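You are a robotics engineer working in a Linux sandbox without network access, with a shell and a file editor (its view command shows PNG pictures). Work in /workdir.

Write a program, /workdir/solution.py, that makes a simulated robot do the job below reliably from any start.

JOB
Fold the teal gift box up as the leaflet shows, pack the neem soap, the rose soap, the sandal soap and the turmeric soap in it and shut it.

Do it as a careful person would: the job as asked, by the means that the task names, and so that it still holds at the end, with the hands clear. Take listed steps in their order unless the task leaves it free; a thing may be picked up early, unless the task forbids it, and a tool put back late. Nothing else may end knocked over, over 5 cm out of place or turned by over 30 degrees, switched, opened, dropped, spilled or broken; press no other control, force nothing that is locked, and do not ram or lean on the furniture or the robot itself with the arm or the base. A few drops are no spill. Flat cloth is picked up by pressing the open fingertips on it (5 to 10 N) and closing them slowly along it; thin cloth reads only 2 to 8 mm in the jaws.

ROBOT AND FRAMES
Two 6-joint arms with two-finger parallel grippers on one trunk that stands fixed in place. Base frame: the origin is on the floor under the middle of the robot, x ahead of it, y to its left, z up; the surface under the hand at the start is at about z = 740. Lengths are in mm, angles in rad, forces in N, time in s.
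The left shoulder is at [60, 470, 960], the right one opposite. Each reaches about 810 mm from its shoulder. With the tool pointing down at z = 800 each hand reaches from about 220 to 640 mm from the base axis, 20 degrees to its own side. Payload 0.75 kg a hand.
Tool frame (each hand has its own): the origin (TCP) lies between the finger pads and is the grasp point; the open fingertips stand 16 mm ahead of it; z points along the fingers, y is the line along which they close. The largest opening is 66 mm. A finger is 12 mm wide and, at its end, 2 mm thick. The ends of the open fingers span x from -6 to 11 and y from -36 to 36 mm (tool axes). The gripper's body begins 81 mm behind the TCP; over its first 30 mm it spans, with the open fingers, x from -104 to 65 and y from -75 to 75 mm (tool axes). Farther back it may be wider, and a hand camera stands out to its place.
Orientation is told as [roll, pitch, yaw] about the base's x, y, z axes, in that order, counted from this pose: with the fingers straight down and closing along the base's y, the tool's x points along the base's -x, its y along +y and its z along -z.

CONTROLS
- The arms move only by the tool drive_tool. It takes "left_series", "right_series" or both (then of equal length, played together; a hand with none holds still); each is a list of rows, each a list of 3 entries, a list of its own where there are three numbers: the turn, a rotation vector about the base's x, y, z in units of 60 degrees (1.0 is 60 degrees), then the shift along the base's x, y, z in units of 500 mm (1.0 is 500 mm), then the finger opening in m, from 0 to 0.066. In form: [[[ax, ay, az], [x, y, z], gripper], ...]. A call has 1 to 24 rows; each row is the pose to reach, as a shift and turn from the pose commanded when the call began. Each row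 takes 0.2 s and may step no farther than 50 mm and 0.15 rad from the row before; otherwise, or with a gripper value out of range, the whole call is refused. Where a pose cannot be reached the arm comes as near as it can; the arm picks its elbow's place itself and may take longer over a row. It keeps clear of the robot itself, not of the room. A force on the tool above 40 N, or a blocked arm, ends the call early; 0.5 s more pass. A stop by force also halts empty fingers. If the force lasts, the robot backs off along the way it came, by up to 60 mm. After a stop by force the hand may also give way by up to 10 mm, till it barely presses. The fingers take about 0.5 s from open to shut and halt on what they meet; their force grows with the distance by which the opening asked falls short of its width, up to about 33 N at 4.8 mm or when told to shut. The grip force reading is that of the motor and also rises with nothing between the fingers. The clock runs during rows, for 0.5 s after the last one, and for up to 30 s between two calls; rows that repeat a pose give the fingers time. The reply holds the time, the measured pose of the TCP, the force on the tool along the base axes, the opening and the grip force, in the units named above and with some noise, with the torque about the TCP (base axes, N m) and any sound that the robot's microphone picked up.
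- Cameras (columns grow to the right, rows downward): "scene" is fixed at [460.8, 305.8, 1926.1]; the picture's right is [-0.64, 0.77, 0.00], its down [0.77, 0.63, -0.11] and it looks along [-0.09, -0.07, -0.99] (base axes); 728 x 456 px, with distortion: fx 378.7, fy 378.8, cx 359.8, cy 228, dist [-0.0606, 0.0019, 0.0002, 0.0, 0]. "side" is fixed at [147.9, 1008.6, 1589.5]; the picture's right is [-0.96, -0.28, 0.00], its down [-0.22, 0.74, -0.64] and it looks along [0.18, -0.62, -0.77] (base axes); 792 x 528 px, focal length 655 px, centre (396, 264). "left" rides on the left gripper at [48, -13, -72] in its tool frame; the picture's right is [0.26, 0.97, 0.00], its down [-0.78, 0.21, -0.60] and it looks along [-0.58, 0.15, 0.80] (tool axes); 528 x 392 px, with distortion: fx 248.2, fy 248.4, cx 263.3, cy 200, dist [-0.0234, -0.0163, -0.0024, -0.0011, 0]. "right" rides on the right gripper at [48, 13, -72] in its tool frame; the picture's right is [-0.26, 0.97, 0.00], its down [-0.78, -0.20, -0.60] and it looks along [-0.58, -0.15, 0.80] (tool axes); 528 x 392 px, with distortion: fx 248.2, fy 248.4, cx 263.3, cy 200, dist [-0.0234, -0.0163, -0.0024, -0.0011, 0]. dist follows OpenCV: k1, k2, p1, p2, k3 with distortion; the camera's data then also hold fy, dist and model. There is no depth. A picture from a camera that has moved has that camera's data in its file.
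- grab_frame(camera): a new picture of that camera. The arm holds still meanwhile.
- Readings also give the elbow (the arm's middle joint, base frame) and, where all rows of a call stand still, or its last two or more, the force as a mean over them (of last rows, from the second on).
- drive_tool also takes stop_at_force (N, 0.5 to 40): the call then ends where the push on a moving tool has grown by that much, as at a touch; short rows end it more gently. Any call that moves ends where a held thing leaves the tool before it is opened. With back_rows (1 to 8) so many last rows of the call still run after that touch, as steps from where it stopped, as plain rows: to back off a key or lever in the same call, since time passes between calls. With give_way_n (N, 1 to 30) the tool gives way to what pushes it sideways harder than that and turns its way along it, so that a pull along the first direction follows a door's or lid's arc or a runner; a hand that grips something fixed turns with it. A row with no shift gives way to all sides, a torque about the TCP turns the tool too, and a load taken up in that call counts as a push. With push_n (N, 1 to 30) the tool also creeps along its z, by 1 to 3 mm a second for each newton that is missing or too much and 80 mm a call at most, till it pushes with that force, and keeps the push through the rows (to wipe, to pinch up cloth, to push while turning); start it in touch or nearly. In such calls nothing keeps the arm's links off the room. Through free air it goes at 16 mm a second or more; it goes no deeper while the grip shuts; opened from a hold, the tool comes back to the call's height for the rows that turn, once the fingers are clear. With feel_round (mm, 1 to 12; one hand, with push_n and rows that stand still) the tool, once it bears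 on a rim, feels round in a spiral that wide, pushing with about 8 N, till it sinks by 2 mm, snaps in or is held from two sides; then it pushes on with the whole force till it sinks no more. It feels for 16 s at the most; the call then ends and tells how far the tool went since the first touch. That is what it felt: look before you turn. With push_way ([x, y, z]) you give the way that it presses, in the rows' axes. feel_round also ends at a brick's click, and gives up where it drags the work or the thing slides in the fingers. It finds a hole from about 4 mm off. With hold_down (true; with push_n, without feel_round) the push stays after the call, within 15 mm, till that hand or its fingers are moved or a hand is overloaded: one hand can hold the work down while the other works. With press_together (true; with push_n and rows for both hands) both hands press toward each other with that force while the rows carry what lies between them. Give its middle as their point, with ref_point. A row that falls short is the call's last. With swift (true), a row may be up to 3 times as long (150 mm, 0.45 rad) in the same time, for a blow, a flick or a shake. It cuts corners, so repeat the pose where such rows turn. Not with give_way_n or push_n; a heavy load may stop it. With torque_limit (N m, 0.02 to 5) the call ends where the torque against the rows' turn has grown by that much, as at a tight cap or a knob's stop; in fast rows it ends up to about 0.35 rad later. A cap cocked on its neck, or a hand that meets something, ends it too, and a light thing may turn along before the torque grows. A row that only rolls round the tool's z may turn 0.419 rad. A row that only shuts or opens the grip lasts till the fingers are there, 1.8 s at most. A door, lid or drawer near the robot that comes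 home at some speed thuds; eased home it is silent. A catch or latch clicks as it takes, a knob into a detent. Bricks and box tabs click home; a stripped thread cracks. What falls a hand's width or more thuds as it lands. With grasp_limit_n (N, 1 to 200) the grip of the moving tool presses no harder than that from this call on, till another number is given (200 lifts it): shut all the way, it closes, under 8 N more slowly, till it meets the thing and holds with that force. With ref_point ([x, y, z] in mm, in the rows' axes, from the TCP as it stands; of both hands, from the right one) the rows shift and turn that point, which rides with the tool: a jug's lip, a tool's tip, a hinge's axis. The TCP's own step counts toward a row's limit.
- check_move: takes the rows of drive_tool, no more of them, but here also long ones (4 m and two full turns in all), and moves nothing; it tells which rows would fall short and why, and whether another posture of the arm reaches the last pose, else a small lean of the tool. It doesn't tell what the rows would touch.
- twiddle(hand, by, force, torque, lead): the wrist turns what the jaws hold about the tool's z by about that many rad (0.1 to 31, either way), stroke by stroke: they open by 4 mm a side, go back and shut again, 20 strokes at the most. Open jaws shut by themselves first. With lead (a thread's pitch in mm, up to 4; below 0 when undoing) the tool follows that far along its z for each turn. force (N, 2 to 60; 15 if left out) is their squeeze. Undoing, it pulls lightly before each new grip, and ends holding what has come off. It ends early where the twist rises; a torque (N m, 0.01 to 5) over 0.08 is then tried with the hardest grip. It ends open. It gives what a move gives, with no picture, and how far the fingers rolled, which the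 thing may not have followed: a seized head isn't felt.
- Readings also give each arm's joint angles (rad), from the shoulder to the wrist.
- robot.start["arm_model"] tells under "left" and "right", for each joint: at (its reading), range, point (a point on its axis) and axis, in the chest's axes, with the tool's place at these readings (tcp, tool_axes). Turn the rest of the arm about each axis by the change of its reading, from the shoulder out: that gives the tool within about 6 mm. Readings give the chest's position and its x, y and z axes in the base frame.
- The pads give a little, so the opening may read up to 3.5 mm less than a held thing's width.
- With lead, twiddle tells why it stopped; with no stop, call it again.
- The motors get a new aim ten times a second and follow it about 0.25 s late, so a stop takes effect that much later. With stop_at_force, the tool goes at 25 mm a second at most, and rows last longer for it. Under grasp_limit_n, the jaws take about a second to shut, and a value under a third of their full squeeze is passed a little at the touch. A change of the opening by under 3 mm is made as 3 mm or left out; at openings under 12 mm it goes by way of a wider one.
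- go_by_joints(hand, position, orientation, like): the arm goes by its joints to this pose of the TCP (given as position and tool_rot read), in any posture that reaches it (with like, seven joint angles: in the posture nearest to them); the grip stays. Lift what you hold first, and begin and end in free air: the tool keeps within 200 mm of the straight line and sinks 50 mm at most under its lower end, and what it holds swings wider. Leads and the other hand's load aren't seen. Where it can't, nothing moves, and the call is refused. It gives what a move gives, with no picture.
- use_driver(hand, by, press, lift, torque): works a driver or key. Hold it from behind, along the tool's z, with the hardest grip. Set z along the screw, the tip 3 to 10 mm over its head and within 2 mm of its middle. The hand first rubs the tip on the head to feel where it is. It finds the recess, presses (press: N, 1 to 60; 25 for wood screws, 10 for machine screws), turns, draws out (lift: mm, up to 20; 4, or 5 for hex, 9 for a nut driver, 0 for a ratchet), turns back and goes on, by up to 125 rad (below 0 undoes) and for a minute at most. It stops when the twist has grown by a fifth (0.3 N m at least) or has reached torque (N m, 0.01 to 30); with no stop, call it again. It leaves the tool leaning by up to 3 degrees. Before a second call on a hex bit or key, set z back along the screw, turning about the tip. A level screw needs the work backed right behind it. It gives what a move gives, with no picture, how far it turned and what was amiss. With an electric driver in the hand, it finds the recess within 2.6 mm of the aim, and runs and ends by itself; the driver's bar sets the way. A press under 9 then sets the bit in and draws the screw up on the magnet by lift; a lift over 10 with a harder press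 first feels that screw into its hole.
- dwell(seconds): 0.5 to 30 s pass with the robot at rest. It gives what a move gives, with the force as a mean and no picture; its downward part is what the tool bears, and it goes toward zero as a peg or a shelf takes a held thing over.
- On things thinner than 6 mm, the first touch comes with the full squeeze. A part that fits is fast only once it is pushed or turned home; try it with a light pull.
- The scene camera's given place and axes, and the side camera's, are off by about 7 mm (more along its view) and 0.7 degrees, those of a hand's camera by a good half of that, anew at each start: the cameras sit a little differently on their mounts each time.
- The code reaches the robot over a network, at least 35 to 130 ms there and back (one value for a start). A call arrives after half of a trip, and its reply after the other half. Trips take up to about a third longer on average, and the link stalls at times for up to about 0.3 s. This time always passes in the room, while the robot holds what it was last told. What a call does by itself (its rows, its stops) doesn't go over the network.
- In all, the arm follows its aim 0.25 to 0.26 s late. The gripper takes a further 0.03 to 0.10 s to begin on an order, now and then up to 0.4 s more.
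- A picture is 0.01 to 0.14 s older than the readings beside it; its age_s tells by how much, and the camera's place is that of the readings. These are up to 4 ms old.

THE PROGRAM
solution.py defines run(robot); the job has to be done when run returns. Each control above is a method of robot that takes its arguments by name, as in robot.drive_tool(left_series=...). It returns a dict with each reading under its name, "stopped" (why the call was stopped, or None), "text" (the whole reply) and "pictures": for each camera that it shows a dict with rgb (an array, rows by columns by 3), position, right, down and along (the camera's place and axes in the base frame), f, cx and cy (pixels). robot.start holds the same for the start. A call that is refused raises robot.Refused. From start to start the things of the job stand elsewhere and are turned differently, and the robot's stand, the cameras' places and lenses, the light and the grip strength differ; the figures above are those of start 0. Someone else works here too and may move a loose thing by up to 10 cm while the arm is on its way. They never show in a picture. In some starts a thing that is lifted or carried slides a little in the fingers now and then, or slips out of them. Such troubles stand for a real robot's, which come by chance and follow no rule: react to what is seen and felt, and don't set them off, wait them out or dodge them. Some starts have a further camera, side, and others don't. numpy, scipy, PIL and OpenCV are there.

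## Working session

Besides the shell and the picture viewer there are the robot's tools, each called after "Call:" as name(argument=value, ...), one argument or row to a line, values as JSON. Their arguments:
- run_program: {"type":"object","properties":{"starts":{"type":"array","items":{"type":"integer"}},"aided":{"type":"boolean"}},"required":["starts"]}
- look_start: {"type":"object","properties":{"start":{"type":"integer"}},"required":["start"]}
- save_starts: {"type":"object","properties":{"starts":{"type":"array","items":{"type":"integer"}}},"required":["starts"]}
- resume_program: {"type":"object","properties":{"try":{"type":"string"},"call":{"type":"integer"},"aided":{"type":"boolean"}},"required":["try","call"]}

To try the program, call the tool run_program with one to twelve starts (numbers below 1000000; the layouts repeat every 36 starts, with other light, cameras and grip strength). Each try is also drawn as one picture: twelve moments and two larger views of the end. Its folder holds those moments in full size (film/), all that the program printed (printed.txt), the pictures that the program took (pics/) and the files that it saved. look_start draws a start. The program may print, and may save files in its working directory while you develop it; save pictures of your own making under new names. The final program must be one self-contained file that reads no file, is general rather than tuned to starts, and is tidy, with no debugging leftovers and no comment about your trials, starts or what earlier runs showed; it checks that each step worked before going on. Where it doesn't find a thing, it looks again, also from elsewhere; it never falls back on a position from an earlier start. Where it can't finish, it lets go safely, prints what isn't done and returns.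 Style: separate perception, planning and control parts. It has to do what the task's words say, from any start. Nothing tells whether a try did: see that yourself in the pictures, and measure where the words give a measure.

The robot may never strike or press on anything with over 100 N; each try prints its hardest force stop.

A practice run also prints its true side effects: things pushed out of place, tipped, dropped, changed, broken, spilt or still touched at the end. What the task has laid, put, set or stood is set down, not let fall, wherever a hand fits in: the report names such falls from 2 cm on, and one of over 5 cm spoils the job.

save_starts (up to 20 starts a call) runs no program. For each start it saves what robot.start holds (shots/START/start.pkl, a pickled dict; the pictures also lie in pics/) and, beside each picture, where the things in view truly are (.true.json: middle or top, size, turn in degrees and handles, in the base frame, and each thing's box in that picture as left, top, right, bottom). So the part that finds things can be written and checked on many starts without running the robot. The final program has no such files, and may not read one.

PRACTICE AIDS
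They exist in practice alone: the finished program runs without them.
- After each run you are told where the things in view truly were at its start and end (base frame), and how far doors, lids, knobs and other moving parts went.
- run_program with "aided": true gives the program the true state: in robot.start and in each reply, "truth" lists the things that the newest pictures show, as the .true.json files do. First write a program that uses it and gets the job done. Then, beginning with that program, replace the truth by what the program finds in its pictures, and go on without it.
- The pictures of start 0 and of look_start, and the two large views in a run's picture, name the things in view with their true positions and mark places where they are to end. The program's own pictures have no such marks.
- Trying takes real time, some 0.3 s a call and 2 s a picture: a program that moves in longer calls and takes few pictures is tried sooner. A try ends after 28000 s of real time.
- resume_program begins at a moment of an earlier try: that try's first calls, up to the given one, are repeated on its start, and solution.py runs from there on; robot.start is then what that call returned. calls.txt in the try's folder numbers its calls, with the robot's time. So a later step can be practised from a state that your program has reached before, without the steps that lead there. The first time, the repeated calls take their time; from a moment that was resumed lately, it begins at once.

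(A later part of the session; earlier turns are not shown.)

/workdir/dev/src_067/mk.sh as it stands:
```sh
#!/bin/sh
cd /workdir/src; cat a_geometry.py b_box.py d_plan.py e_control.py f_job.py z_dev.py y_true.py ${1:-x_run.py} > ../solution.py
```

```bash
cd /workdir; cat src/e_control.py src/z_dev.py; cat src/mk.sh src/g_run.py
```

```text
# ======================================================================================
# Arm control
# ======================================================================================

class Blocked(Exception):
    """A move cannot go on: the hand has met something, the place is out of reach, or the work has moved."""


class Link:
    """The robot, its arms and its latest readings."""

    def __init__(self, robot):
        self.robot, self.readings, self.clicks = robot, robot.start, 0
        self.arms = {side: Arm(self, side) for side in SHOULDER}

    def wait(self, seconds):
        self.readings = self.robot.dwell(seconds=seconds)

    def play(self, plans, **options):
        """Send each arm its steps of (joints, opening, push), at once; go on where only a grip has lost touch."""
        while all(plans.values()):
            calls = {arm: arm.rows(steps[:24 if len(plans) == 1 else 12]) for arm, steps in plans.items()}
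            length = max(len(rows) for rows, _ in calls.values())
            self.readings = self.robot.drive_tool(**options, **{
                arm.side + '_series': rows + rows[-1:] * (length - len(rows)) for arm, (rows, _) in calls.items()})
            self.clicks += self.readings['text'].count('click')
            why = self.readings['stopped'] or ('out of reach' if 'out of reach' in self.readings['text'] else None)
            if why:
                self.recover(plans)
                if 'left the tool' not in why:
                    raise Blocked(why)
                arm = next(iter(plans))
                done = int(np.argmin([np.abs(q - arm.state.q).sum() for q, _, _ in plans[arm][:len(calls[arm][1])]]))
            else:
                for arm, (_, states) in calls.items():
                    arm.commanded, arm.state = states[-1]
                    done = len(states)
            plans = {arm: steps[done:] for arm, steps in plans.items()}

    def recover(self, moved):
        """A stop ends the commands of both arms, so a hand that was holding the box down presses anew."""
        for arm in self.arms.values():
            push = arm.state.push
            if arm in moved:
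                arm.state = arm.state._replace(gap=min(WIDEST, arm.width()))
            if arm in moved or self.readings['stopped']:
                arm.relax()
                if arm not in moved and push.any():
                    arm.follow([arm.aim()._replace(push=push)])


class Arm:
    """One arm, commanded in true coordinates, ahead of its joints' play, sag and give."""
    PLAY = vec(3, 16, 8, 2, 4.5, 3.5) / 1000        # rad
    SAG = vec(0, 3.2, 1.1, 8, 3, 0) / 1000          # rad per N m of its own weight
    STIFFNESS = vec(105, 245, 280, 30, 80, 12)      # N m per rad
    State = namedtuple('State', 'q heading gap push')

    def __init__(self, link, side):
        self.link, self.side, self.flaws = link, side, Flaws(side)
        self.state = self.State(self.joints(), np.zeros(6), min(WIDEST, self.width()), np.zeros(3))
        self.relax()

    def width(self):
        return self.link.readings[self.side + '_width']

    def grip_force(self):
        return self.link.readings[self.side + '_grip_force']

    def joints(self):
        """Joint readings, worked back from the tool's pose, which is told more finely."""
        readings = self.link.readings
        fine = inverse(self.side, vec(*readings[self.side + '_position']), tool_axes(readings, self.side))
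        coarse = np.delete(readings[self.side + '_joint angles'], 2) * JOINT_SIGNS[self.side]
        return fine if np.abs(fine - coarse).max() < 0.05 else coarse

    def measured(self):
        return Way(*self.flaws.forward(self.joints()), self.width())

    def aim(self):
        return Way(*self.flaws.forward(self.state.q), self.state.gap, self.state.push)

    def solve(self, way):
        q = self.flaws.inverse(way.p, way.R)
        if joint_margin(q) < 0.01:
            raise Blocked('out of reach')
        return q

    def command(self, state):
        p, R, points, directions = chain(self.side, state.q)
        masses = ((0.8, points[1:3].mean(0), 2), (0.75, points[2:4].mean(0), 3), (1.0, points[3] + R[:, 2] * 85, 6))

        def torques(force, at):
            return (directions * np.cross((at - points) / 1000, force)).sum(1)

        weight = sum(torques(-9.81 * mass * UP, at) * (np.arange(6) < borne_by) for mass, at, borne_by in masses)
        return (state.q - self.SAG * weight + self.PLAY * state.heading
                + torques(state.push, p + R @ TIP) / self.STIFFNESS)

    def relax(self):
        """Take the present pose for the one that was aimed at."""
        self.state = self.state._replace(q=self.joints(), push=np.zeros(3))
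        self.commanded = self.command(self.state)

    def rows(self, steps):
        """The rows of one call, and the command and the state after each step that they take."""
        origin, start = forward(self.side, self.commanded)
        rows, states, state, last = [], [], self.state, self.commanded
        for q, gap, push in steps:
            state = self.State(q, np.clip(state.heading + (q - state.q) / 0.0015, -1, 1), gap, push)
            command = self.command(state)
            (p0, R0), (p1, R1) = forward(self.side, last), forward(self.side, command)
            parts = int(max(np.linalg.norm(p1 - p0) / 46, np.linalg.norm(turn_between(R0, R1)) / 0.14)) + 1
            if rows and len(rows) + parts > 24:
                break
            for part in np.linspace(last, command, parts + 1)[1:]:
                p, R = forward(self.side, part)
                rows.append([(turn_between(start, R) / (np.pi / 3)).tolist(), ((p - origin) / 500).tolist(),
                             float(np.clip(gap, 0, WIDEST)) / 1000])
            last = command
            states.append((command, state))
        return rows, states

    def follow(self, ways, step=30.0, spin=0.11, jaw=100.0, **options):
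        """Go straight from way to way, by at most so many mm, rad and mm of opening a row."""
        steps, a = [], self.aim()
        for b in ways:
            rotation = turn_between(a.R, b.R)
            count = int(max(np.linalg.norm(b.p - a.p) / step, np.linalg.norm(rotation) / spin,
                            abs(b.gap - a.gap) / jaw, np.linalg.norm(b.push - a.push) / 8)) + 1
            for t in np.linspace(0, 1, count + 1)[1:]:
                way = Way(a.p + (b.p - a.p) * t, Rotation.from_rotvec(rotation * t).as_matrix() @ a.R, 0)
                steps.append((self.solve(way), a.gap + (b.gap - a.gap) * t, a.push + (b.push - a.push) * t))
            a = b
        self.link.play({self: steps}, **options)

    def reach(self, way, tolerance=0.7, tries=2):
        """Go to a way through free air, and mend what is left of the error."""
        for _ in range(tries):
            self.relax()
            self.follow([way])
            if np.linalg.norm(self.measured().p - way.p) < tolerance:
                break

    def travel(self, way, height):
        """Rise, and swing by the joints to above a way, with the fingertips so high over the table."""
        def above(w):
            """Joints on the way up from w, drawing in where the arm is too short."""
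            top = max(w.p[2], TABLE + height + TIP[2])
            inward = unit((SHOULDER[self.side] - w.p) * (1, 1, 0))
            for z in np.linspace(w.p[2], top, int((top - w.p[2]) / 35) + 2)[1:]:
                joints = self.flaws.inverse(vec(*w.p[:2], z) + np.arange(0, 200, 5)[:, None] * inward, w.R)
                if joint_margin(joints).max() > 0.02:
                    yield joints[np.argmax(joint_margin(joints) > 0.02)]

        self.relax()
        rise, fall = [self.state.q, *above(self.aim())], [self.solve(way), *above(way)]
        count = int((np.abs(fall[-1] - rise[-1]) / vec(0.08, 0.08, 0.08, 0.13, 0.13, 0.13)).max()) + 1
        swing = [*np.linspace(rise[-1], fall[-1], count + 1)[1:], fall[-1]]
        self.link.play({self: [(q, self.state.gap, np.zeros(3)) for q in rise[1:]] + [(q, way.gap, np.zeros(3)) for q in swing]})

    def get_to(self, way, height):
        """Travel with an empty hand; where that is broken off, draw back and try once more."""
        try:
            self.travel(way, height)
        except Blocked:
            self.follow([self.aim().backed(25)])
            self.travel(way, height)

    def pinch(self, force):
        self.follow([self.aim().opened(0)] * 3, jaw=8, grasp_limit_n=force)

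    def let_go(self, gap=26.0, distance=APPROACH):
        way = self.aim().shifted(0).opened(gap)
        self.follow([way, way, way.backed(distance)], jaw=12)

    def press(self, way):
        """Come down on the way's point and bear on it with its push."""
        self.reach(way.shifted(UP * 4.5))
        self.follow([way.shifted(UP * 0.5), way], step=3)

    def press_flat(self, way):
        """Press on something that lies flat on the table, and learn from the touch how high the hand truly is."""
        self.press(way)
        for _ in range(4):
            error = self.measured().p[2] - way.p[2] - 0.5
            if error > 8:
                raise Blocked('the hand has come down on something')
            self.flaws.shoulder[2] -= error
            if abs(error) < 0.9:
                return
            self.follow([way], step=3)

    def rock_off(self):
        """Eases a leaning fingertip towards upright where it stands, for it may have dug into the card."""
        way = self.aim()
        tip, axis = way.p + way.R @ TIP, np.cross(UP, way.R[:, 2])
        if np.linalg.norm(axis) > sin(30):
            self.follow([tips_at(tip + UP / 2, turn(unit(axis), angle) @ way.R, way.gap) for angle in (0, 8, 16, 24)])

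    def lift(self, by=70.0):
        way = self.aim()
        self.follow([way.shifted(UP * 3), way.shifted(UP * by)])


# ---- development only
import os, pickle, time, traceback
np.set_printoptions(linewidth=220, suppress=True, precision=0)
NAMES = {n: 'teal gift box ' + n.replace('wing', 'lid wing').replace('flap', 'lid flap') for n in CREASES}
SHORT = {n: ''.join(w[0] for w in n.split()) for n in CREASES}
class D: override, peeking, job, records, frame = False, set(), None, [], np.zeros(3)
def log(*a):
    with open('log.txt', 'a') as f: print(*[round(float(x), 1) if isinstance(x, (float, np.floating)) else x for x in a], file=f)
class Counting:
    def __init__(s, robot): s.robot, s.n, s.start, s.t, s.Refused = robot, 0, robot.start, 0, robot.Refused
    def __getattr__(s, name):
        def call(**kw):
            r = getattr(s.robot, name)(**kw); s.n += 1
            if name == 'grab_frame': s.last = r
            else:
                s.t = r['time']; t = [l for l in r['text'].split('\n') if any(w in l.lower() for w in ('heard', 'reach', 'leant', 'struck'))]
                if t or (r['stopped'] and 'left the tool' not in r['stopped']): log('  !!', s.n, [k[0] for k in kw if 'series' in k], (r['stopped'] or '')[:70], str(t)[:100], *[np.int32(r[k[:-6] + 'force']) for k in kw if 'series' in k])
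            return r
        return call
def true_box(th, x):
    """Pose and angles from the truth, nan where not in view."""
    out = np.full(17, np.nan)
    for n, f in NAMES.items():
        if f in th: out[ANGLE[n]] = th[f]['now']
    if 'teal gift box' in th:
        b = th['teal gift box']; yaw = x[2] + (b['yaw'] + 90 - x[2] + 180) % 360 - 180; num = den = 0
        for n in ('left side', 'right side', 'front wall', 'back wall'):
            if NAMES[n] in th:
                a = np.cross(PANELS[n].outward, UP) @ turn(UP, yaw).T; t = vec(*th[NAMES[n]]['axis']); c = np.cross(a, t * np.sign(a @ t))[2]; num += np.degrees(c); den += 1
        out[:3] = *b['centre'][:2], yaw + (num / den if den else 0)
        out[:3] += D.frame; out[:2] += np.radians(D.frame[2]) * vec(40 - out[1], out[0] - 345)
    return out
class TracedEyes(Eyes):
    def shoot(s, *cameras):
        out = []
        for c in cameras:
            p = Eyes.shoot(s, c)[0]; p.n, p.truth = s.robot.n, {t['name']: t for t in s.robot.last.get('truth') or []}; out.append(p)
        return out
    def adopt(s, fit): s.fit = fit; return Eyes.adopt(s, fit)
    def report(s, kind, pictures, before, guesses, ok, t0):
        th = {}
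        for p in pictures[-3:]: th.update(p.truth)
        x = s.fit.x; true = true_box(th, x); e = x[:17] - true
        D.records.append(dict(kind=kind, pics=[(p.n, p.camera) for p in pictures], before=before, guesses=guesses, after=x, true=true, th=th, ok=ok))
        pickle.dump((s.mounts, D.records), open('records.pkl', 'wb'))
        show = [n for n in CREASES if abs(x[ANGLE[n]] - before[ANGLE[n]]) > 4 or abs(e[ANGLE[n]]) > 5 or any(n in g for g in guesses)]
        with np.printoptions(precision=1):
            log(s.robot.n, f't{s.robot.t:.0f}', kind, np.int32(x[:3]), 'e', e[:3], f'{s.fit.agreeing}/{s.fit.contradicted}', '' if ok else 'UNSOUND',
                *[f"{SHORT[n]}={x[ANGLE[n]]:.0f}" + ('' if np.isnan(true[ANGLE[n]]) else f"({true[ANGLE[n]]:.0f})") for n in show], f'{time.process_time() - t0:.1f}s')
        if D.override and kind == 'look' and th:
            if np.nanmax(np.abs(np.r_[e[:3], 0]) / (3.5, 3.5, 1.5, 1)) > 1 and D.job.fine: s.box.pose = true[:3].copy(); log('   OVERRIDE pose')
            for n in CREASES:
                if abs(e[ANGLE[n]]) > 7 or not ok and not np.isnan(true[ANGLE[n]]): s.box.angles[n] = true[ANGLE[n]]; log('   OVERRIDE', n)
            return True
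        return ok
    def calibrate(s, pictures, search=False):
        b, t0 = s.unknowns(), time.process_time(); ok = s.report('cal', pictures, b, [], Eyes.calibrate(s, pictures, search), t0)
        if len(pictures) > 3: log('   errors', s.errors)
        D.job.fine = len(pictures) > 10
        if D.job.fine: D.frame = D.frame + (D.records[-1]['after'][:3] - D.records[-1]['true'][:3]); D.job.fine = list(D.frame)
        return ok
    def locate(s, pictures, guesses):
        b, t0 = s.unknowns(), time.process_time(); return s.report('look', pictures, b, guesses, Eyes.locate(s, pictures, guesses), t0)
    def box_is_in_place(s, pictures):
        ok = Eyes.box_is_in_place(s, pictures)
        if not ok: x = s.unknowns(); log('   hover', s.robot.n, f'MOVED {true_box(pictures[0].truth, x)[:3] - x[:3]}')
        return ok
def peek(tag, arm=None, cams=('scene',)):
    job = D.job; th = {}
    for p in job.eyes.shoot(*cams): th.update(p.truth)
    true = true_box(th, job.eyes.unknowns()); o = ''; back = turn(UP, -job.box.pose[2]); seen = job.__dict__.setdefault('shown', np.zeros(17))
    if arm: o = f"{arm.side[0]} err {back @ (arm.measured().p - arm.aim().p)} w {arm.width()}/{arm.state.gap:.0f} g {arm.grip_force()} F {back @ job.link.readings[arm.side + '_force']}"
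    log('     ', job.link.robot.n, tag, o, '|', np.r_[(back @ vec(*(true - job.eyes.unknowns()[:17])[:2], 0))[:2], true[2] - job.box.pose[2]], *[f'{SHORT[n]}={true[ANGLE[n]]:.0f}' for n in CREASES if abs(true[ANGLE[n]] - seen[ANGLE[n]]) > 1.5])
    job.shown = np.where(np.abs(true - seen) > 1.5, true, seen)
STACK = []
def traced(cls, name, brief=None):
    plain = getattr(cls, name)
    def wrapper(s, *a, **k):
        if brief: log(' ', name, *brief(s, *a, **k))
        STACK.append(name)
        try: return plain(s, *a, **k)
        except Blocked as why: log('   blocked in', name, str(why)[:50]) if brief else 0; raise
        finally: STACK.pop()
    setattr(cls, name, wrapper)
for name in ('turn_ears', 'roll_front', 'raise_wall', 'lock_front', 'close_lid', 'raise_lid', 'tuck_flap', 'free_hands', 'tuck_again', 'press_lid'): traced(Job, name, lambda s, *a: [])
for name in ('slide', 'carry', 'push_box', 'slide_tray'): traced(Job, name, lambda s, g: [np.array(g).ravel()])
for name in ('prise', 'bend'): traced(Job, name, lambda s, arm, lever, *a: [arm.side, lever.hinge[:2], lever.flip])
traced(Job, 'carry_soap', lambda s, n, *a: [n])
def after(cls, name, then):
    plain = getattr(cls, name)
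    def wrapper(s, *a, **k): r = plain(s, *a, **k); then(s, r, *a); return r
    setattr(cls, name, wrapper)
def followed(arm, r, *a):
    if STACK and STACK[-1] in D.peeking and sys._getframe(2).f_code.co_name == STACK[-1]: peek(f'L{sys._getframe(2).f_lineno}', arm, ('scene', OTHER[arm.side]))
import sys
after(Arm, 'follow', followed)
after(Arm, 'pinch', lambda s, r, f: log('   pinch', s.width(), s.grip_force()))
after(Arm, 'press_flat', lambda s, r, w: log('   touch', s.side, s.flaws.shoulder[2] - D.job.eyes.flaws(s.side).shoulder[2], 'err', np.round(s.measured().p - w.p, 1).tolist()))
after(Lever, 'prising', lambda s, r, b, t, w, p: log('   slack', w - s.depth - b))
after(Link, 'wait', lambda s, r, t: STACK[-1:] in (['prise'], ['bend']) and log('   widths', *[f'{a.width()}/{a.state.gap:.0f} g{a.grip_force()} F{np.linalg.norm(r0[k + "_force"]):.0f}' for r0 in [s.readings] for k, a in s.arms.items() if a.state.push.any()]))
def seen_tray(s, r):
    th = {k: v for p in s.pictures[-3:] for k, v in p.truth.items()}; t = th.get('guest soap tray')
    log('  tray', s.tray, t and s.tray - (*t['centre'][:2], s.tray[2] - (s.tray[2] - t['yaw'] + 90) % 180 + 90))
after(Job, 'look_for_tray', seen_tray)
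def seen_soap(s, r, name):
    th = {k: v for p in s.pictures[-3:] for k, v in p.truth.items()}; t = th.get(name)
    log('  ', name, r, 'in box', (turn(UP, -s.box.pose[2]) @ (r - s.box.pose))[:2], t and ('e', r - (*t['centre'][:2], r[2] - (r[2] - t['yaw'] + 90) % 180 + 90), t['centre'][2], t['tilt']))
after(Job, 'look_for_soap', seen_soap)
def keep(job, *_):
    arms = {k: {f: tuple(v) if f == 'state' else v.__dict__ if f == 'flaws' else v for f, v in a.__dict__.items() if f != 'link'} for k, a in job.arms.items()}
    job.kept[job.link.robot.n] = pickle.dumps((arms, job.box.pose, job.box.angles, job.eyes.errors, job.eyes.mounts, job.tray, job.home, job.watching, job.fine, job.eyes.worked))
    pickle.dump((job.kept, job.planner and job.planner.room.__dict__), open('kept.pkl', 'wb'))
after(Job, 'look', keep); after(Job, 'calibrate', keep)
def begin(robot, source=None, n=None):
    job = D.job = Job.__new__(Job); job.kept, job.fine = {}, False
    if source and 'pictures' not in robot.start or source and len(robot.start['pictures']) < 3: robot.start['pictures'] = pickle.load(open('/workdir/shots/0/start.pkl', 'rb'))['pictures']
    Job.__init__(job, Counting(robot)); job.eyes.__class__ = TracedEyes
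    if source:
        kept, room = pickle.load(open(f'/workdir/runs/{source}/kept.pkl', 'rb')); job.link.robot.n = n
        arms, job.box.pose, job.box.angles, job.eyes.errors, job.eyes.mounts, job.tray, job.home, job.watching, job.fine, job.eyes.worked = pickle.loads(kept[n])
        D.frame = np.array(job.fine or np.zeros(3)); job.planner = Planner(Room.__new__(Room)); job.planner.room.__dict__.update(room)
        for k, d in arms.items(): job.arms[k].__dict__.update(d); job.arms[k].state = Arm.State(*d['state']); job.arms[k].flaws = Flaws(k); job.arms[k].flaws.__dict__.update(d['flaws'])
    return job
def steps(job, first=0, last=99):
    try:
        for name, step in job.steps[first:last]: log('==', name); job.do(step)
        print('DONE', job.link.robot.n, job.link.robot.t)
    except (Unfinished, Blocked) as why: log('UNFINISHED', why); print('UNFINISHED', name, why)
    except Exception: log(traceback.format_exc()); print(traceback.format_exc()[-500:])
#!/bin/sh
# sh mk.sh            -> development build (x_run.py);  sh mk.sh final -> the finished program
cd /workdir/src; B="a_geometry.py b_box.py c_sight.py c_things.py c_track.py d_plan.py e_control.py f_job.py"
if [ "$1" = final ]; then cat $B g_run.py > ../solution.py; else cat $B z_dev.py ${1:-x_run.py} > ../solution.py; fi


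def run(robot):
    job = Job(robot)
    for number, (_, step) in enumerate(job.steps):
        try:
            job.do(step)
        except (Unfinished, robot.Refused) as why:
            print(f'Not done ({why}):', ', '.join(name for name, _ in job.steps[number:]))
            job.free_hands()
            return
    print('The box is folded, packed and shut.')
```

```bash
cd /workdir; cat src/a_geometry.py src/b_box.py src/c_track.py
```

```text
"""Fold the teal gift box as the leaflet shows, pack the four soaps in it and shut it.

Parts: geometry, the model of the box, perception, planning, arm control, and the job itself.
Lengths are in mm, forces in N, joint angles in rad, all other angles in degrees.
"""
from collections import namedtuple
from contextlib import suppress
from functools import partial

import cv2
import numpy as np
from scipy.spatial.transform import Rotation


class Unfinished(Exception):
    """A step cannot be done."""


# ======================================================================================
# Geometry
# ======================================================================================

X, Y, UP = np.eye(3)
TABLE = 740.0


def vec(*values):
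    return np.array(values, float)


def sin(degrees):
    return np.sin(np.radians(degrees))


def cos(degrees):
    return np.cos(np.radians(degrees))


def unit(v):
    return np.asarray(v, float) / np.linalg.norm(v)


def turn(axis, degrees):
    """Rotation matrix (or matrices) about a unit axis."""
    x, y, z = axis
    cross = np.array([[0, -z, y], [z, 0, -x], [-y, x, 0]])
    angle = np.asarray(degrees, float)[..., None, None]
    return np.eye(3) + sin(angle) * cross + (1 - cos(angle)) * (cross @ cross)


def turn_between(a, b):
    """Rotation vector that takes the axes a to the axes b."""
    return Rotation.from_matrix(b @ a.T).as_rotvec()


def axes(z, y):
    """Tool axes with the fingers along z, closing as nearly along y as they can."""
    z = unit(z)
    y = unit(y - z * (y @ z))
    return np.array([np.cross(y, z), y, z]).T


def place(pose, points):
    """Points of a thing that lies at pose (x, y, yaw; or many such), in the base frame."""
    pose = np.asarray(pose, float)
    origin = np.concatenate([pose[..., :2], np.full(pose.shape[:-1] + (1,), TABLE)], -1)
    if np.ndim(points) == 2:
        origin = origin[..., None, :]
    return origin + np.asarray(points, float) @ np.swapaxes(turn(UP, pose[..., 2]), -1, -2)


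def rectangle(length, width, z=0.0):
    return np.array([[-1, -1, 0], [1, -1, 0], [1, 1, 0], [-1, 1, 0]]) * vec(length, width, 0) / 2 + UP * z


def outside(points, pose, size):
    """How far points lie outside a rectangle at a pose (or at many, one to each row of points)."""
    pose = np.asarray(pose, float)
    local = (points - place(pose, np.zeros((1, 3)))) @ turn(UP, pose[..., 2])
    return (np.abs(local[..., :2]) - size[:2] / 2).max(-1)


def along_outline(corners, step):
    """Points round a polygon, at most step apart."""
    return np.concatenate([np.linspace(a, b, int(np.linalg.norm(b - a) / step) + 1, endpoint=False)
                           for a, b in zip(corners, np.roll(corners, -1, 0))])


class Way(namedtuple('Way', 'p R gap push', defaults=[np.zeros(3)])):
    """A pose of a hand, its opening, and the force that its fingertips are to exert."""

    def shifted(self, by):
        return Way(self.p + by, self.R, self.gap)

    def backed(self, distance):
        return self.shifted(-self.R[:, 2] * distance)

    def opened(self, gap):
        return self._replace(gap=gap)

    def placed(self, pose):
        R = turn(UP, pose[2])
        return Way(place(pose, self.p), R @ self.R, self.gap, R @ self.push)


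TIP = vec(4.5, 0, 16)   # middle of the fingertips' ends in the tool frame
TIP_WIDTH, TIP_THICKNESS, WIDEST = 11.0, 2.5, 66.0


def tips_at(point, R, gap, across=0.0, push=(0, 0, 0), lowest=False):
    """The way with the fingertips' end (so far across the jaws; or its lowest corner) at a point."""
    corner = -TIP_WIDTH / 2 * np.clip(R[2, 0] / 0.05, -1, 1) if lowest else 0.0
    return Way(point - R @ (TIP + vec(corner, across, 0)), R, gap, vec(*push))


# ---- Kinematics of the arms

SHOULDER = {'left': vec(60, 470, 960), 'right': vec(60, -470, 960)}
JOINT_SIGNS = {'left': vec(-1, 1, 1, -1, 1, -1), 'right': np.ones(6)}
JOINT_LOW = vec(-3.054, -1.815, 0.035, -3.054, -1.833, -3.054)
JOINT_HIGH = vec(3.054, 1.222, 3.107, 3.054, 2.199, 3.054)
UPPER_ARM, UPPER_ARM_BEND, FOREARM, HAND = 305.85, 0.1963, 300.0, 199.7
FINGERS_DOWN = np.diag([-1.0, 1, -1])
FLANGE = np.array([[0, 0, 1.0], [0, 1, 0], [-1, 0, 0]])
PLATFORM_FRONT, PLATFORM_UNDERSIDE, PLATFORM_TOP = 183.0, 785.0, 830.0


def joint(axis, angle):
    return turn(axis, np.degrees(angle))


def chain(side, q):
    """TCP, tool axes, and a point and the direction of each joint's axis."""
    shoulder, waist = SHOULDER[side], joint(UP, q[0])
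    elbow = shoulder + waist @ joint(Y, q[1] + UPPER_ARM_BEND) @ UP * UPPER_ARM
    forearm = waist @ joint(Y, q[1] + q[2] - np.pi / 2)
    wrist = elbow + forearm[:, 0] * FOREARM
    rolled = forearm @ joint(X, q[3])
    R = rolled @ joint(Y, q[4]) @ joint(X, q[5]) @ FLANGE
    points = np.array([shoulder, shoulder, elbow, wrist, wrist, wrist])
    directions = np.array([UP, waist[:, 1], waist[:, 1], forearm[:, 0], rolled[:, 1], R[:, 2]])
    return wrist + R[:, 2] * HAND, R, points, directions


def forward(side, q):
    return chain(side, q)[:2]


def inverse(side, p, R):
    """Joint angles for one pose or many; nan where the arm is too short."""
    wrist = p - R[..., 2] * HAND - SHOULDER[side]
    out, distance = np.hypot(wrist[..., 0], wrist[..., 1]), np.linalg.norm(wrist, axis=-1)
    with np.errstate(invalid='ignore'):
        at_shoulder = np.arccos((UPPER_ARM ** 2 + distance ** 2 - FOREARM ** 2) / (2 * UPPER_ARM * distance))
        at_elbow = np.arccos((UPPER_ARM ** 2 + FOREARM ** 2 - distance ** 2) / (2 * UPPER_ARM * FOREARM))
    q0 = np.arctan2(wrist[..., 1], wrist[..., 0])
    q1 = np.arctan2(out, wrist[..., 2]) - at_shoulder - UPPER_ARM_BEND
    q2 = np.pi - at_elbow + UPPER_ARM_BEND
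    M = np.swapaxes(joint(UP, q0) @ joint(Y, q1 + q2 - np.pi / 2), -1, -2) @ R @ FLANGE.T
    return np.stack([q0, q1, q2, np.arctan2(M[..., 1, 0], -M[..., 2, 0]), np.arccos(np.clip(M[..., 0, 0], -1, 1)),
                     np.arctan2(M[..., 0, 1], M[..., 0, 2])], -1)


class Flaws:
    """How an arm differs from its drawing: the errors of its six joint readings (mrad),
    and of its shoulder's place (mm) and tilt (mrad)."""

    def __init__(self, side, errors=np.zeros(11)):
        self.side, self.offsets = side, errors[:6] / 1000
        self.shoulder, self.tilt = SHOULDER[side] + errors[6:9], cv2.Rodrigues(np.r_[errors[9:], 0] / 1000)[0]

    def forward(self, q):
        p, R = forward(self.side, q + self.offsets)
        return self.shoulder + self.tilt @ (p - SHOULDER[self.side]), self.tilt @ R

    def inverse(self, p, R):
        return inverse(self.side, SHOULDER[self.side] + (p - self.shoulder) @ self.tilt, self.tilt.T @ R) - self.offsets


def joint_margin(q):
    return np.nan_to_num(np.minimum(q - JOINT_LOW, JOINT_HIGH - q).min(-1), nan=-1.0)


def block(xs, ys, zs):
    return np.array([[x, y, z] for x in xs for y in ys for z in zs], float)


# Rail, two cameras and wrist of a gripper, in its tool frame.
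HAND_BLOCKS = [block((-37, 25), (-75, 75), (-103, -72)), block((25, 62), (-28, 28), (-93, -73)),
               block((-114, -37), (-22, 22), (-145, -96)), block((-35, 35), (-40, 40), (-230, -103))]


def hand_points(gap):
    fingers = [block((-half, half), (-gap / 2 - thick, gap / 2 + thick), [z])
               for z, half, thick in ((10, 15, 17), (-20, 17, 21), (-50, 27, 26))]
    return np.concatenate(HAND_BLOCKS + fingers)


# ======================================================================================
# The box: u (x) points from the base to the lid, v (y) to the left, z up from the table
# ======================================================================================

CARD = 2.8
Panel = namedtuple('Panel', 'parent hinge outward outline')   # as it lies in the flat blank


def cut_blank():
    def flat(points):
        return np.array([[u, v, CARD / 2] for u, v in points])

    def both_halves(points):
        return flat(points + [(u, -v) for u, v in reversed(points)])

    def across(parent, u, half):
        return Panel(parent, vec(u, 0, CARD / 2), X * np.sign(u), both_halves(half))

    panels = {
        'base': Panel(None, None, None, both_halves([(-66.5, 101.5), (66.4, 101.5)])),
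        'front wall': across('base', -66.5, [(-66.5, 101.5), (-115.2, 101.5)]),
        'wall top': across('front wall', -115.2, [(-115.2, 99.3), (-121.7, 99.3)]),
        'inner wall': across('wall top', -121.7, [(-121.7, 99.3), (-167, 96.5), (-167, 73), (-170.2, 71),
                                                  (-170.2, 41), (-167, 39)]),
        'back wall': across('base', 66.4, [(66.4, 101.5), (114.4, 101.5)]),
        'lid': across('back wall', 114.4, [(114.4, 97.2), (237.5, 97.2)]),
        'flap': across('lid', 237.5, [(237.5, 92), (276.5, 81)]),
    }
    for name, s in (('left', 1), ('right', -1)):
        def beside(parent, hinge, outward, points):
            return Panel(parent, vec(hinge[0], s * hinge[1], CARD / 2), outward, flat([(u, s * v) for u, v in points]))

        panels[name + ' side'] = beside('base', (0, 101.5), s * Y,
                                        [(-63.5, 101.5), (-63.5, 149.7), (63, 149.7), (63, 101.5)])
        panels[name + ' front ear'] = beside(name + ' side', (-63.5, 126), -X,
                                             [(-63.5, 104.5), (-122, 104.5), (-122, 138), (-104, 148), (-63.5, 148)])
        panels[name + ' back ear'] = beside(name + ' side', (63, 126), X,
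                                            [(63, 104.5), (118, 104.5), (118, 138), (100, 148), (63, 148)])
        panels[name + ' wing'] = beside('lid', (188, 97.2), s * Y, [(120.5, 97.2), (125, 112.5), (140, 126),
                                                                    (163, 137.5), (214, 137.5), (229.5, 97.2)])
    return panels


PANELS = cut_blank()
CREASES = [name for name in PANELS if name != 'base']
SOAP = vec(70, 40, 21)
TRAY, TRAY_FLOOR = vec(190, 220, 14), 4.0


def panel_frames(angles):
    """For each panel, (R, t) that take its points from the flat blank to their folded place."""
    frames = {'base': (np.eye(3), np.zeros(3))}
    for name in CREASES:
        panel = PANELS[name]
        R, t = frames[panel.parent]
        fold = turn(np.cross(panel.outward, UP), angles[name])
        frames[name] = R @ fold, t + R @ (panel.hinge - fold @ panel.hinge)
    return frames


def footprint(angles):
    """Points along the edges of all panels."""
    return np.concatenate([along_outline(PANELS[name].outline, 40) @ R.T + t
                           for name, (R, t) in panel_frames(angles).items()])


def depth(name):
    """How far a panel reaches from its crease."""
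    panel = PANELS[name]
    return 45.3 if name == 'inner wall' else ((panel.outline - panel.hinge) @ panel.outward).max()


# ---- Keeping track

CAMERAS = ('scene', 'left', 'right')
CAMERA_SPREAD = np.r_[8, 8, 8, 10, 10, 10, [4, 4, 4, 5, 5, 5, 15, 8, 8, 50, 50, 50, 3, 3, 3, 4, 4] * 2]
AIMING_STEPS = np.concatenate([UNKNOWNS[ERRORS['scene']][3:] * 8] + [UNKNOWNS[ERRORS[side]][9:12] * 40 for side in SHOULDER])
SWEEPS = {name: np.arange(-50 if name.endswith('ear') else 0, 111, 10) for name in CREASES}   # where creases are looked for


class Box:
    def __init__(self):
        self.pose, self.angles = vec(350, 150, 0), dict.fromkeys(CREASES, 0.0)

    def middle(self):
        edges = footprint(self.angles)
        return place(self.pose, (edges.min(0) + edges.max(0)) / 2)


def tool_axes(readings, side):
    return Rotation.from_euler('xyz', readings[side + '_tool_rot']).as_matrix() @ FINGERS_DOWN


def merit(fit):
    return fit.agreeing - fit.contradicted


def is_sound(fit):
    return fit.agreeing > 40 and fit.contradicted < 0.5 * fit.agreeing


class Eyes:
    """Takes the pictures, and keeps what they tell of the box and of the cameras' errors."""

    def __init__(self, robot):
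        self.robot, self.box, self.errors, self.mounts = robot, Box(), np.zeros(len(CAMERA_SPREAD)), {}
        self.worked = set()   # the creases that may no longer be flat
        for side in SHOULDER:
            camera, tool = Picture(side, robot.start['pictures'][side]), tool_axes(robot.start, side)
            self.mounts[side] = tool.T @ (camera.p - robot.start[side + '_position']), tool.T @ camera.R

    def shoot(self, *cameras):
        return [Picture(camera, self.robot.grab_frame(camera=camera)['pictures'][camera], self.mounts.get(camera))
                for camera in cameras]

    def unknowns(self, angles=()):
        return np.r_[self.box.pose, list({**self.box.angles, **dict(angles)}.values()), self.errors]

    def views(self, pictures):
        return views_of(pictures, self.unknowns())

    def flaws(self, side):
        return Flaws(side, self.unknowns()[ERRORS[side]][6:])

    def adopt(self, fit):
        """Takes a fit over if it agrees with the pictures."""
        if is_sound(fit):
            self.box.pose, self.box.angles = fit.x[POSE].copy(), dict(zip(CREASES, fit.x[ANGLES]))
            self.errors = fit.x[ANGLES.stop:]
        return is_sound(fit)

    def calibrate(self, pictures, search=False):
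        """Finds the flat blank and, from its outline, how far the cameras and the joints' readings are off."""
        def refine(x):
            x = climb(lambda x: likeness(views_of(pictures, x), x), x, np.r_[POSE_STEPS / 2, AIMING_STEPS], 2)[0]
            spread = np.r_[50, 50, 10, np.zeros(len(CREASES)), CAMERA_SPREAD]
            return fit_edges(pictures, x, x * (np.arange(len(x)) < ANGLES.stop), spread, (16, 12, 8, 5, 3, 2, 2))

        starts = search_table(self.views(pictures), self.unknowns()) if search else [self.unknowns()]
        return self.adopt(max(map(refine, starts), key=merit))

    def locate(self, pictures, guesses):
        """Finds the box, whose angles are likely to be as before but for one of the guesses."""
        views = self.views(pictures)
        loose = [name for name in CREASES if any(name in guess for guess in guesses)]
        steps = np.r_[POSE_STEPS / 4, UNKNOWNS[[ANGLE[name] for name in loose]] * 8]
        freedom = np.array([name in loose for name in CREASES])
        self.worked |= set(loose)

        def score(expected, x):
            change = np.abs(x - expected)[ANGLES]
            return likeness(views, x) - np.where(freedom, 0.8 * change, np.minimum(6 * change, 120 + 0.5 * change)).sum()

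        def on_edges(x, expected):
            free = freedom | (np.abs(x - expected)[ANGLES] > 0)
            return fit_edges(pictures, x, x, np.r_[20, 20, 5, 2 + 4 * free, 0 * self.errors], (5, 3, 2, 2))

        def refine(starts):
            """The likeliest shape; or one of the guesses as it stands, where that agrees much better with the edges."""
            rough = [climb(partial(score, x), x, POSE_STEPS / 2, 2)[0] for x in starts]
            expected, (x, _) = max(((x, climb(partial(score, x), x, steps * 2, 2)) for x in rough), key=lambda pair: pair[1][1])
            for name in sorted(filter(self.worked.__contains__, SWEEPS), key=lambda name: name not in loose):
                x = max([x, *(x + UNKNOWNS[ANGLE[name]] * (angle - x[ANGLE[name]]) for angle in SWEEPS[name])],
                        key=partial(score, expected))
            changed = np.abs(x - expected)[ANGLES] > 0
            x = climb(partial(score, expected), x, np.r_[POSE_STEPS / 8, UNKNOWNS[ANGLES][changed | freedom] * 5], 1)[0]
            likeliest = on_edges(x, expected)
            return max([likeliest, *(on_edges(x, x) for x in rough)], key=lambda fit: merit(fit) + 25 * (fit is likeliest))

        starts = [self.unknowns(guess) for guess in guesses]
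        return self.adopt(refine(starts)) or self.adopt(refine([x for start in starts for x in search_table(views, start)]))

    def box_is_in_place(self, pictures):
        x = self.unknowns()
        score = partial(likeness, self.views(pictures))
        best, value = climb(score, x, POSE_STEPS / 2, 2)
        return np.abs((best - x)[POSE] / (9, 9, 4)).max() < 1 or value < score(x) + 60
```

```bash
cd /workdir; python3 dev/brief.py 089_start10 089_start7 089_start19 089_start0 089_start16 089_start22 089_start30 089_start33; echo; grep -n "== locking" -A40 runs/089_start10/log.txt | cut -c1-200
```

```text
089_start10 t927  | T s | s p7(8) !122 p35(36) b79(78) c b85(84) c p4(5) p17(17) b31(32) b81(78) b85(83) | c E E | c p21(22) b33(38) b57(62) ROLL up c ROLL click [out of reach] !473(reach) !474(reach) !475(reach) Traceback (most recent call last):
089_start7 t840  | T s | p20(20) b46(47) b81(80) b87(87) c p2(3) p31(32) b78(78) b85(84) | c E c E | c p19(20) b31(36) b55(60) ROLL up c ROLL click !449(reach) [out of reach] !451(reach) !453(reach) ROLL !478(reach) [out of reach] !480(reach) !481(reach) ROLL !482(reach) [out of reach] !483(reach) UNFINISHED an arm is blocked
089_start19 t1546  | T s | p13(13) b35(36) b81(81) b87(86) c p16(16) b38(40) b78(79) b85(86) | c E E !277 E | c p21(21) b25(26) b38(42) b57(62) ROLL up up LOCK click | p24(24) b90(89) c p33(32) b51(50) p33(32) b53(51) | S S [the soap is not in] S S S | c LID c !695 c MOVED [the box has been moved] UNSOUND709 c MOVED [the box has been moved] c MOVED [the box has been moved] c UNFINISHED the box cannot be brought within reach
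089_start0 t1478  | T s | p30(31) b80(79) b84(87) c p33(31) b71(74) b82(85) b83(85) | c E E | c p20(21) b36(37) b56(63) ROLL up up LOCK click | c p26(27) b92(90) c p31(32) b54(52) p8(6) p36(33) b55(52) | T S S S S | c LID PRESS | P T
089_start16 t1466  | T T s | s p21(21) b47(47) b81(84) b83(85) c p5(7) p24(26) b49(50) b81(81) b84(84) | c E E | c p21(22) b32(37) b58(62) ROLL up click LOCK | c p27(26) b84(84) b91(92) c p25(25) b52(51) p33(32) b54(51) | T S S S S | LID PRESS | P T
089_start22 t1388  | T s s | p20(21) b41(43) b87(84) c p1(3) p25(27) b45(47) b81(81) b83(84) | c E E | c p20(21) b31(36) b58(62) ROLL up click LOCK | c p33(32) b88(88) c p33(33) b53(53) p29(26) b53(51) | T S S S S | LID PRESS | P T
089_start30 t1468  | T s | p18(18) b38(39) b81(80) b86(85) c p7(8) p26(26) b78(78) b84(85) | c E E | c p21(21) b30(32) b55(59) ROLL up click LOCK | c p34(34) !449 b74(76) c b90(88) c p31(33) b56(52) p34(33) b52(51) | S S S S | c LID PRESS | P T
089_start33 t1526  | T s | p20(21) b45(48) b86(85) c p6(6) p26(25) b68(70) b84(85) b84(85) | c E E | c p20(21) b31(35) b55(60) ROLL up c ROLL click LOCK | c p24(25) b98(90) c p20(22) b55(54) p28(26) b54(50) | c T S S S S | c LID PRESS | P T

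87:== locking the front wall
88-  carry [340. -60.  95.]
89-   pinch 2.0 24.7
90-348 t730 look [339 -60  95] e [-1.4  1.5  0.4] 302/3  0.9s
91-  prise right [-115.   15.] 1
92-   touch right 1.0 err [-0.0, -0.6, 0.5]
93-   slack 2.0
94-   widths 56.5/56 g5.4 F30
95-362 t758 look [339 -60  95] e [-1.8  1.2  0. ] 331/3  wt=21(22) 0.8s
96-  bend right [-115.   15.] 1
97-   touch right 1.2 err [0.5, 0.5, 0.5]
98-   widths 51.2/52 g0.0 F27
99-374 t785 look [339 -59  95] e [-1.5  1.5 -0.1] 334/2  wt=33(38) 0.6s
100-  bend right [-115.   15.] 1
101-   touch right 0.9 err [0.5, 0.4, 0.5]
102-   widths 26.5/28 g0.1 F22
103-389 t816 look [341 -56  95] e [-1.8  1.9 -0. ] 345/9  wt=57(62) 0.9s
104-  roll_front
105-   touch left -1.2 err [2.5, -1.0, 0.5]
106-  raise_wall
107-   pinch 2.0 24.8
108-408 t853 look [342 -55  95] e [-1.7  1.4  0.4] 186/2  fw=20(18) 1.0s
109-      415 L1740 r err [-4. -1. -5.] w 66.0/66 g 0.1 F [  3. -10.  -7.] | [-2. -2. -0.] fw=90 wt=60 lfe=95 lbe=86 rs=83 rfe=97 rbe=86
110-      421 L1741 r err [ 1. -1.  2.] w 29.5/29 g 2.0 F [-3.  1.  1.] | [-2. -2. -0.] wt=98 iw=55 lfe=90 rs=90 rfe=90
111-      424 L1742 r err [ 1. -1.  6.] w 32.5/33 g 1.2 F [-6.  5.  5.] | [-1. -2. -0.]
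112-      427 L1744 r err [ 2.  0. -0.] w 24.0/0 g 21.7 F [ 8. -6. -3.] | [-1. -2.  0.] wt=80 iw=84 lfe=92 rfe=92
113-435 t897 look [341 -52  95] e [-1.5  1.6  0. ] 340/19  fw=50(52) wt=58(63) iw=51(46) 2.7s
114-  carry [340. -60. 135.]
115-   pinch 2.0 24.8
116-448 t927 look [343 -59 134] e [-2.3  1.8  0.6] 191/2  wt=58(63) iw=51(46) 1.0s
117-  roll_front
118-   touch left -0.6 err [-1.0, -0.9, 0.5]
119-      460 L1740 r err [-5. -0. -2.] w 66.0/66 g 0.7 F [ 2. 20.  2.] | [-3. -0. -0.] wt=57 iw=43 rs=84
120-      464 L1741 r err [-2. -2.  2.] w 27.5/29 g 1.1 F [-1.  4.  6.] | [-3. -0. -0.] wt=89 iw=69 lfe=90 rs=89 rfe=90
121-      467 L1742 r err [-1.  1. -1.] w 31.0/33 g 1.8 F [ 0.  0. 12.] | [-3. -0. -0.]
122-      470 L1744 r err [-4. -0.  0.] w 11.5/0 g 19.4 F [-2. -2.  8.] | [-3. -0. -0.] wt=71 iw=109
123-  !! 471 ['r']  ['heard: click, click'] [ 0 -1 -8]
124-   blocked in roll_front out of reach
125-  free_hands
126-  !! 473 ['l']  ["left hand out of reach, approached as far as the arm can: row 5 (row 5: the arm would meet the rob [ 6 -9 -7]
127-  !! 474 ['l']  ["left hand out of reach, approached as far as the arm can: row 4 (row 4: the arm would meet the rob [ 5 -8 -5]
```

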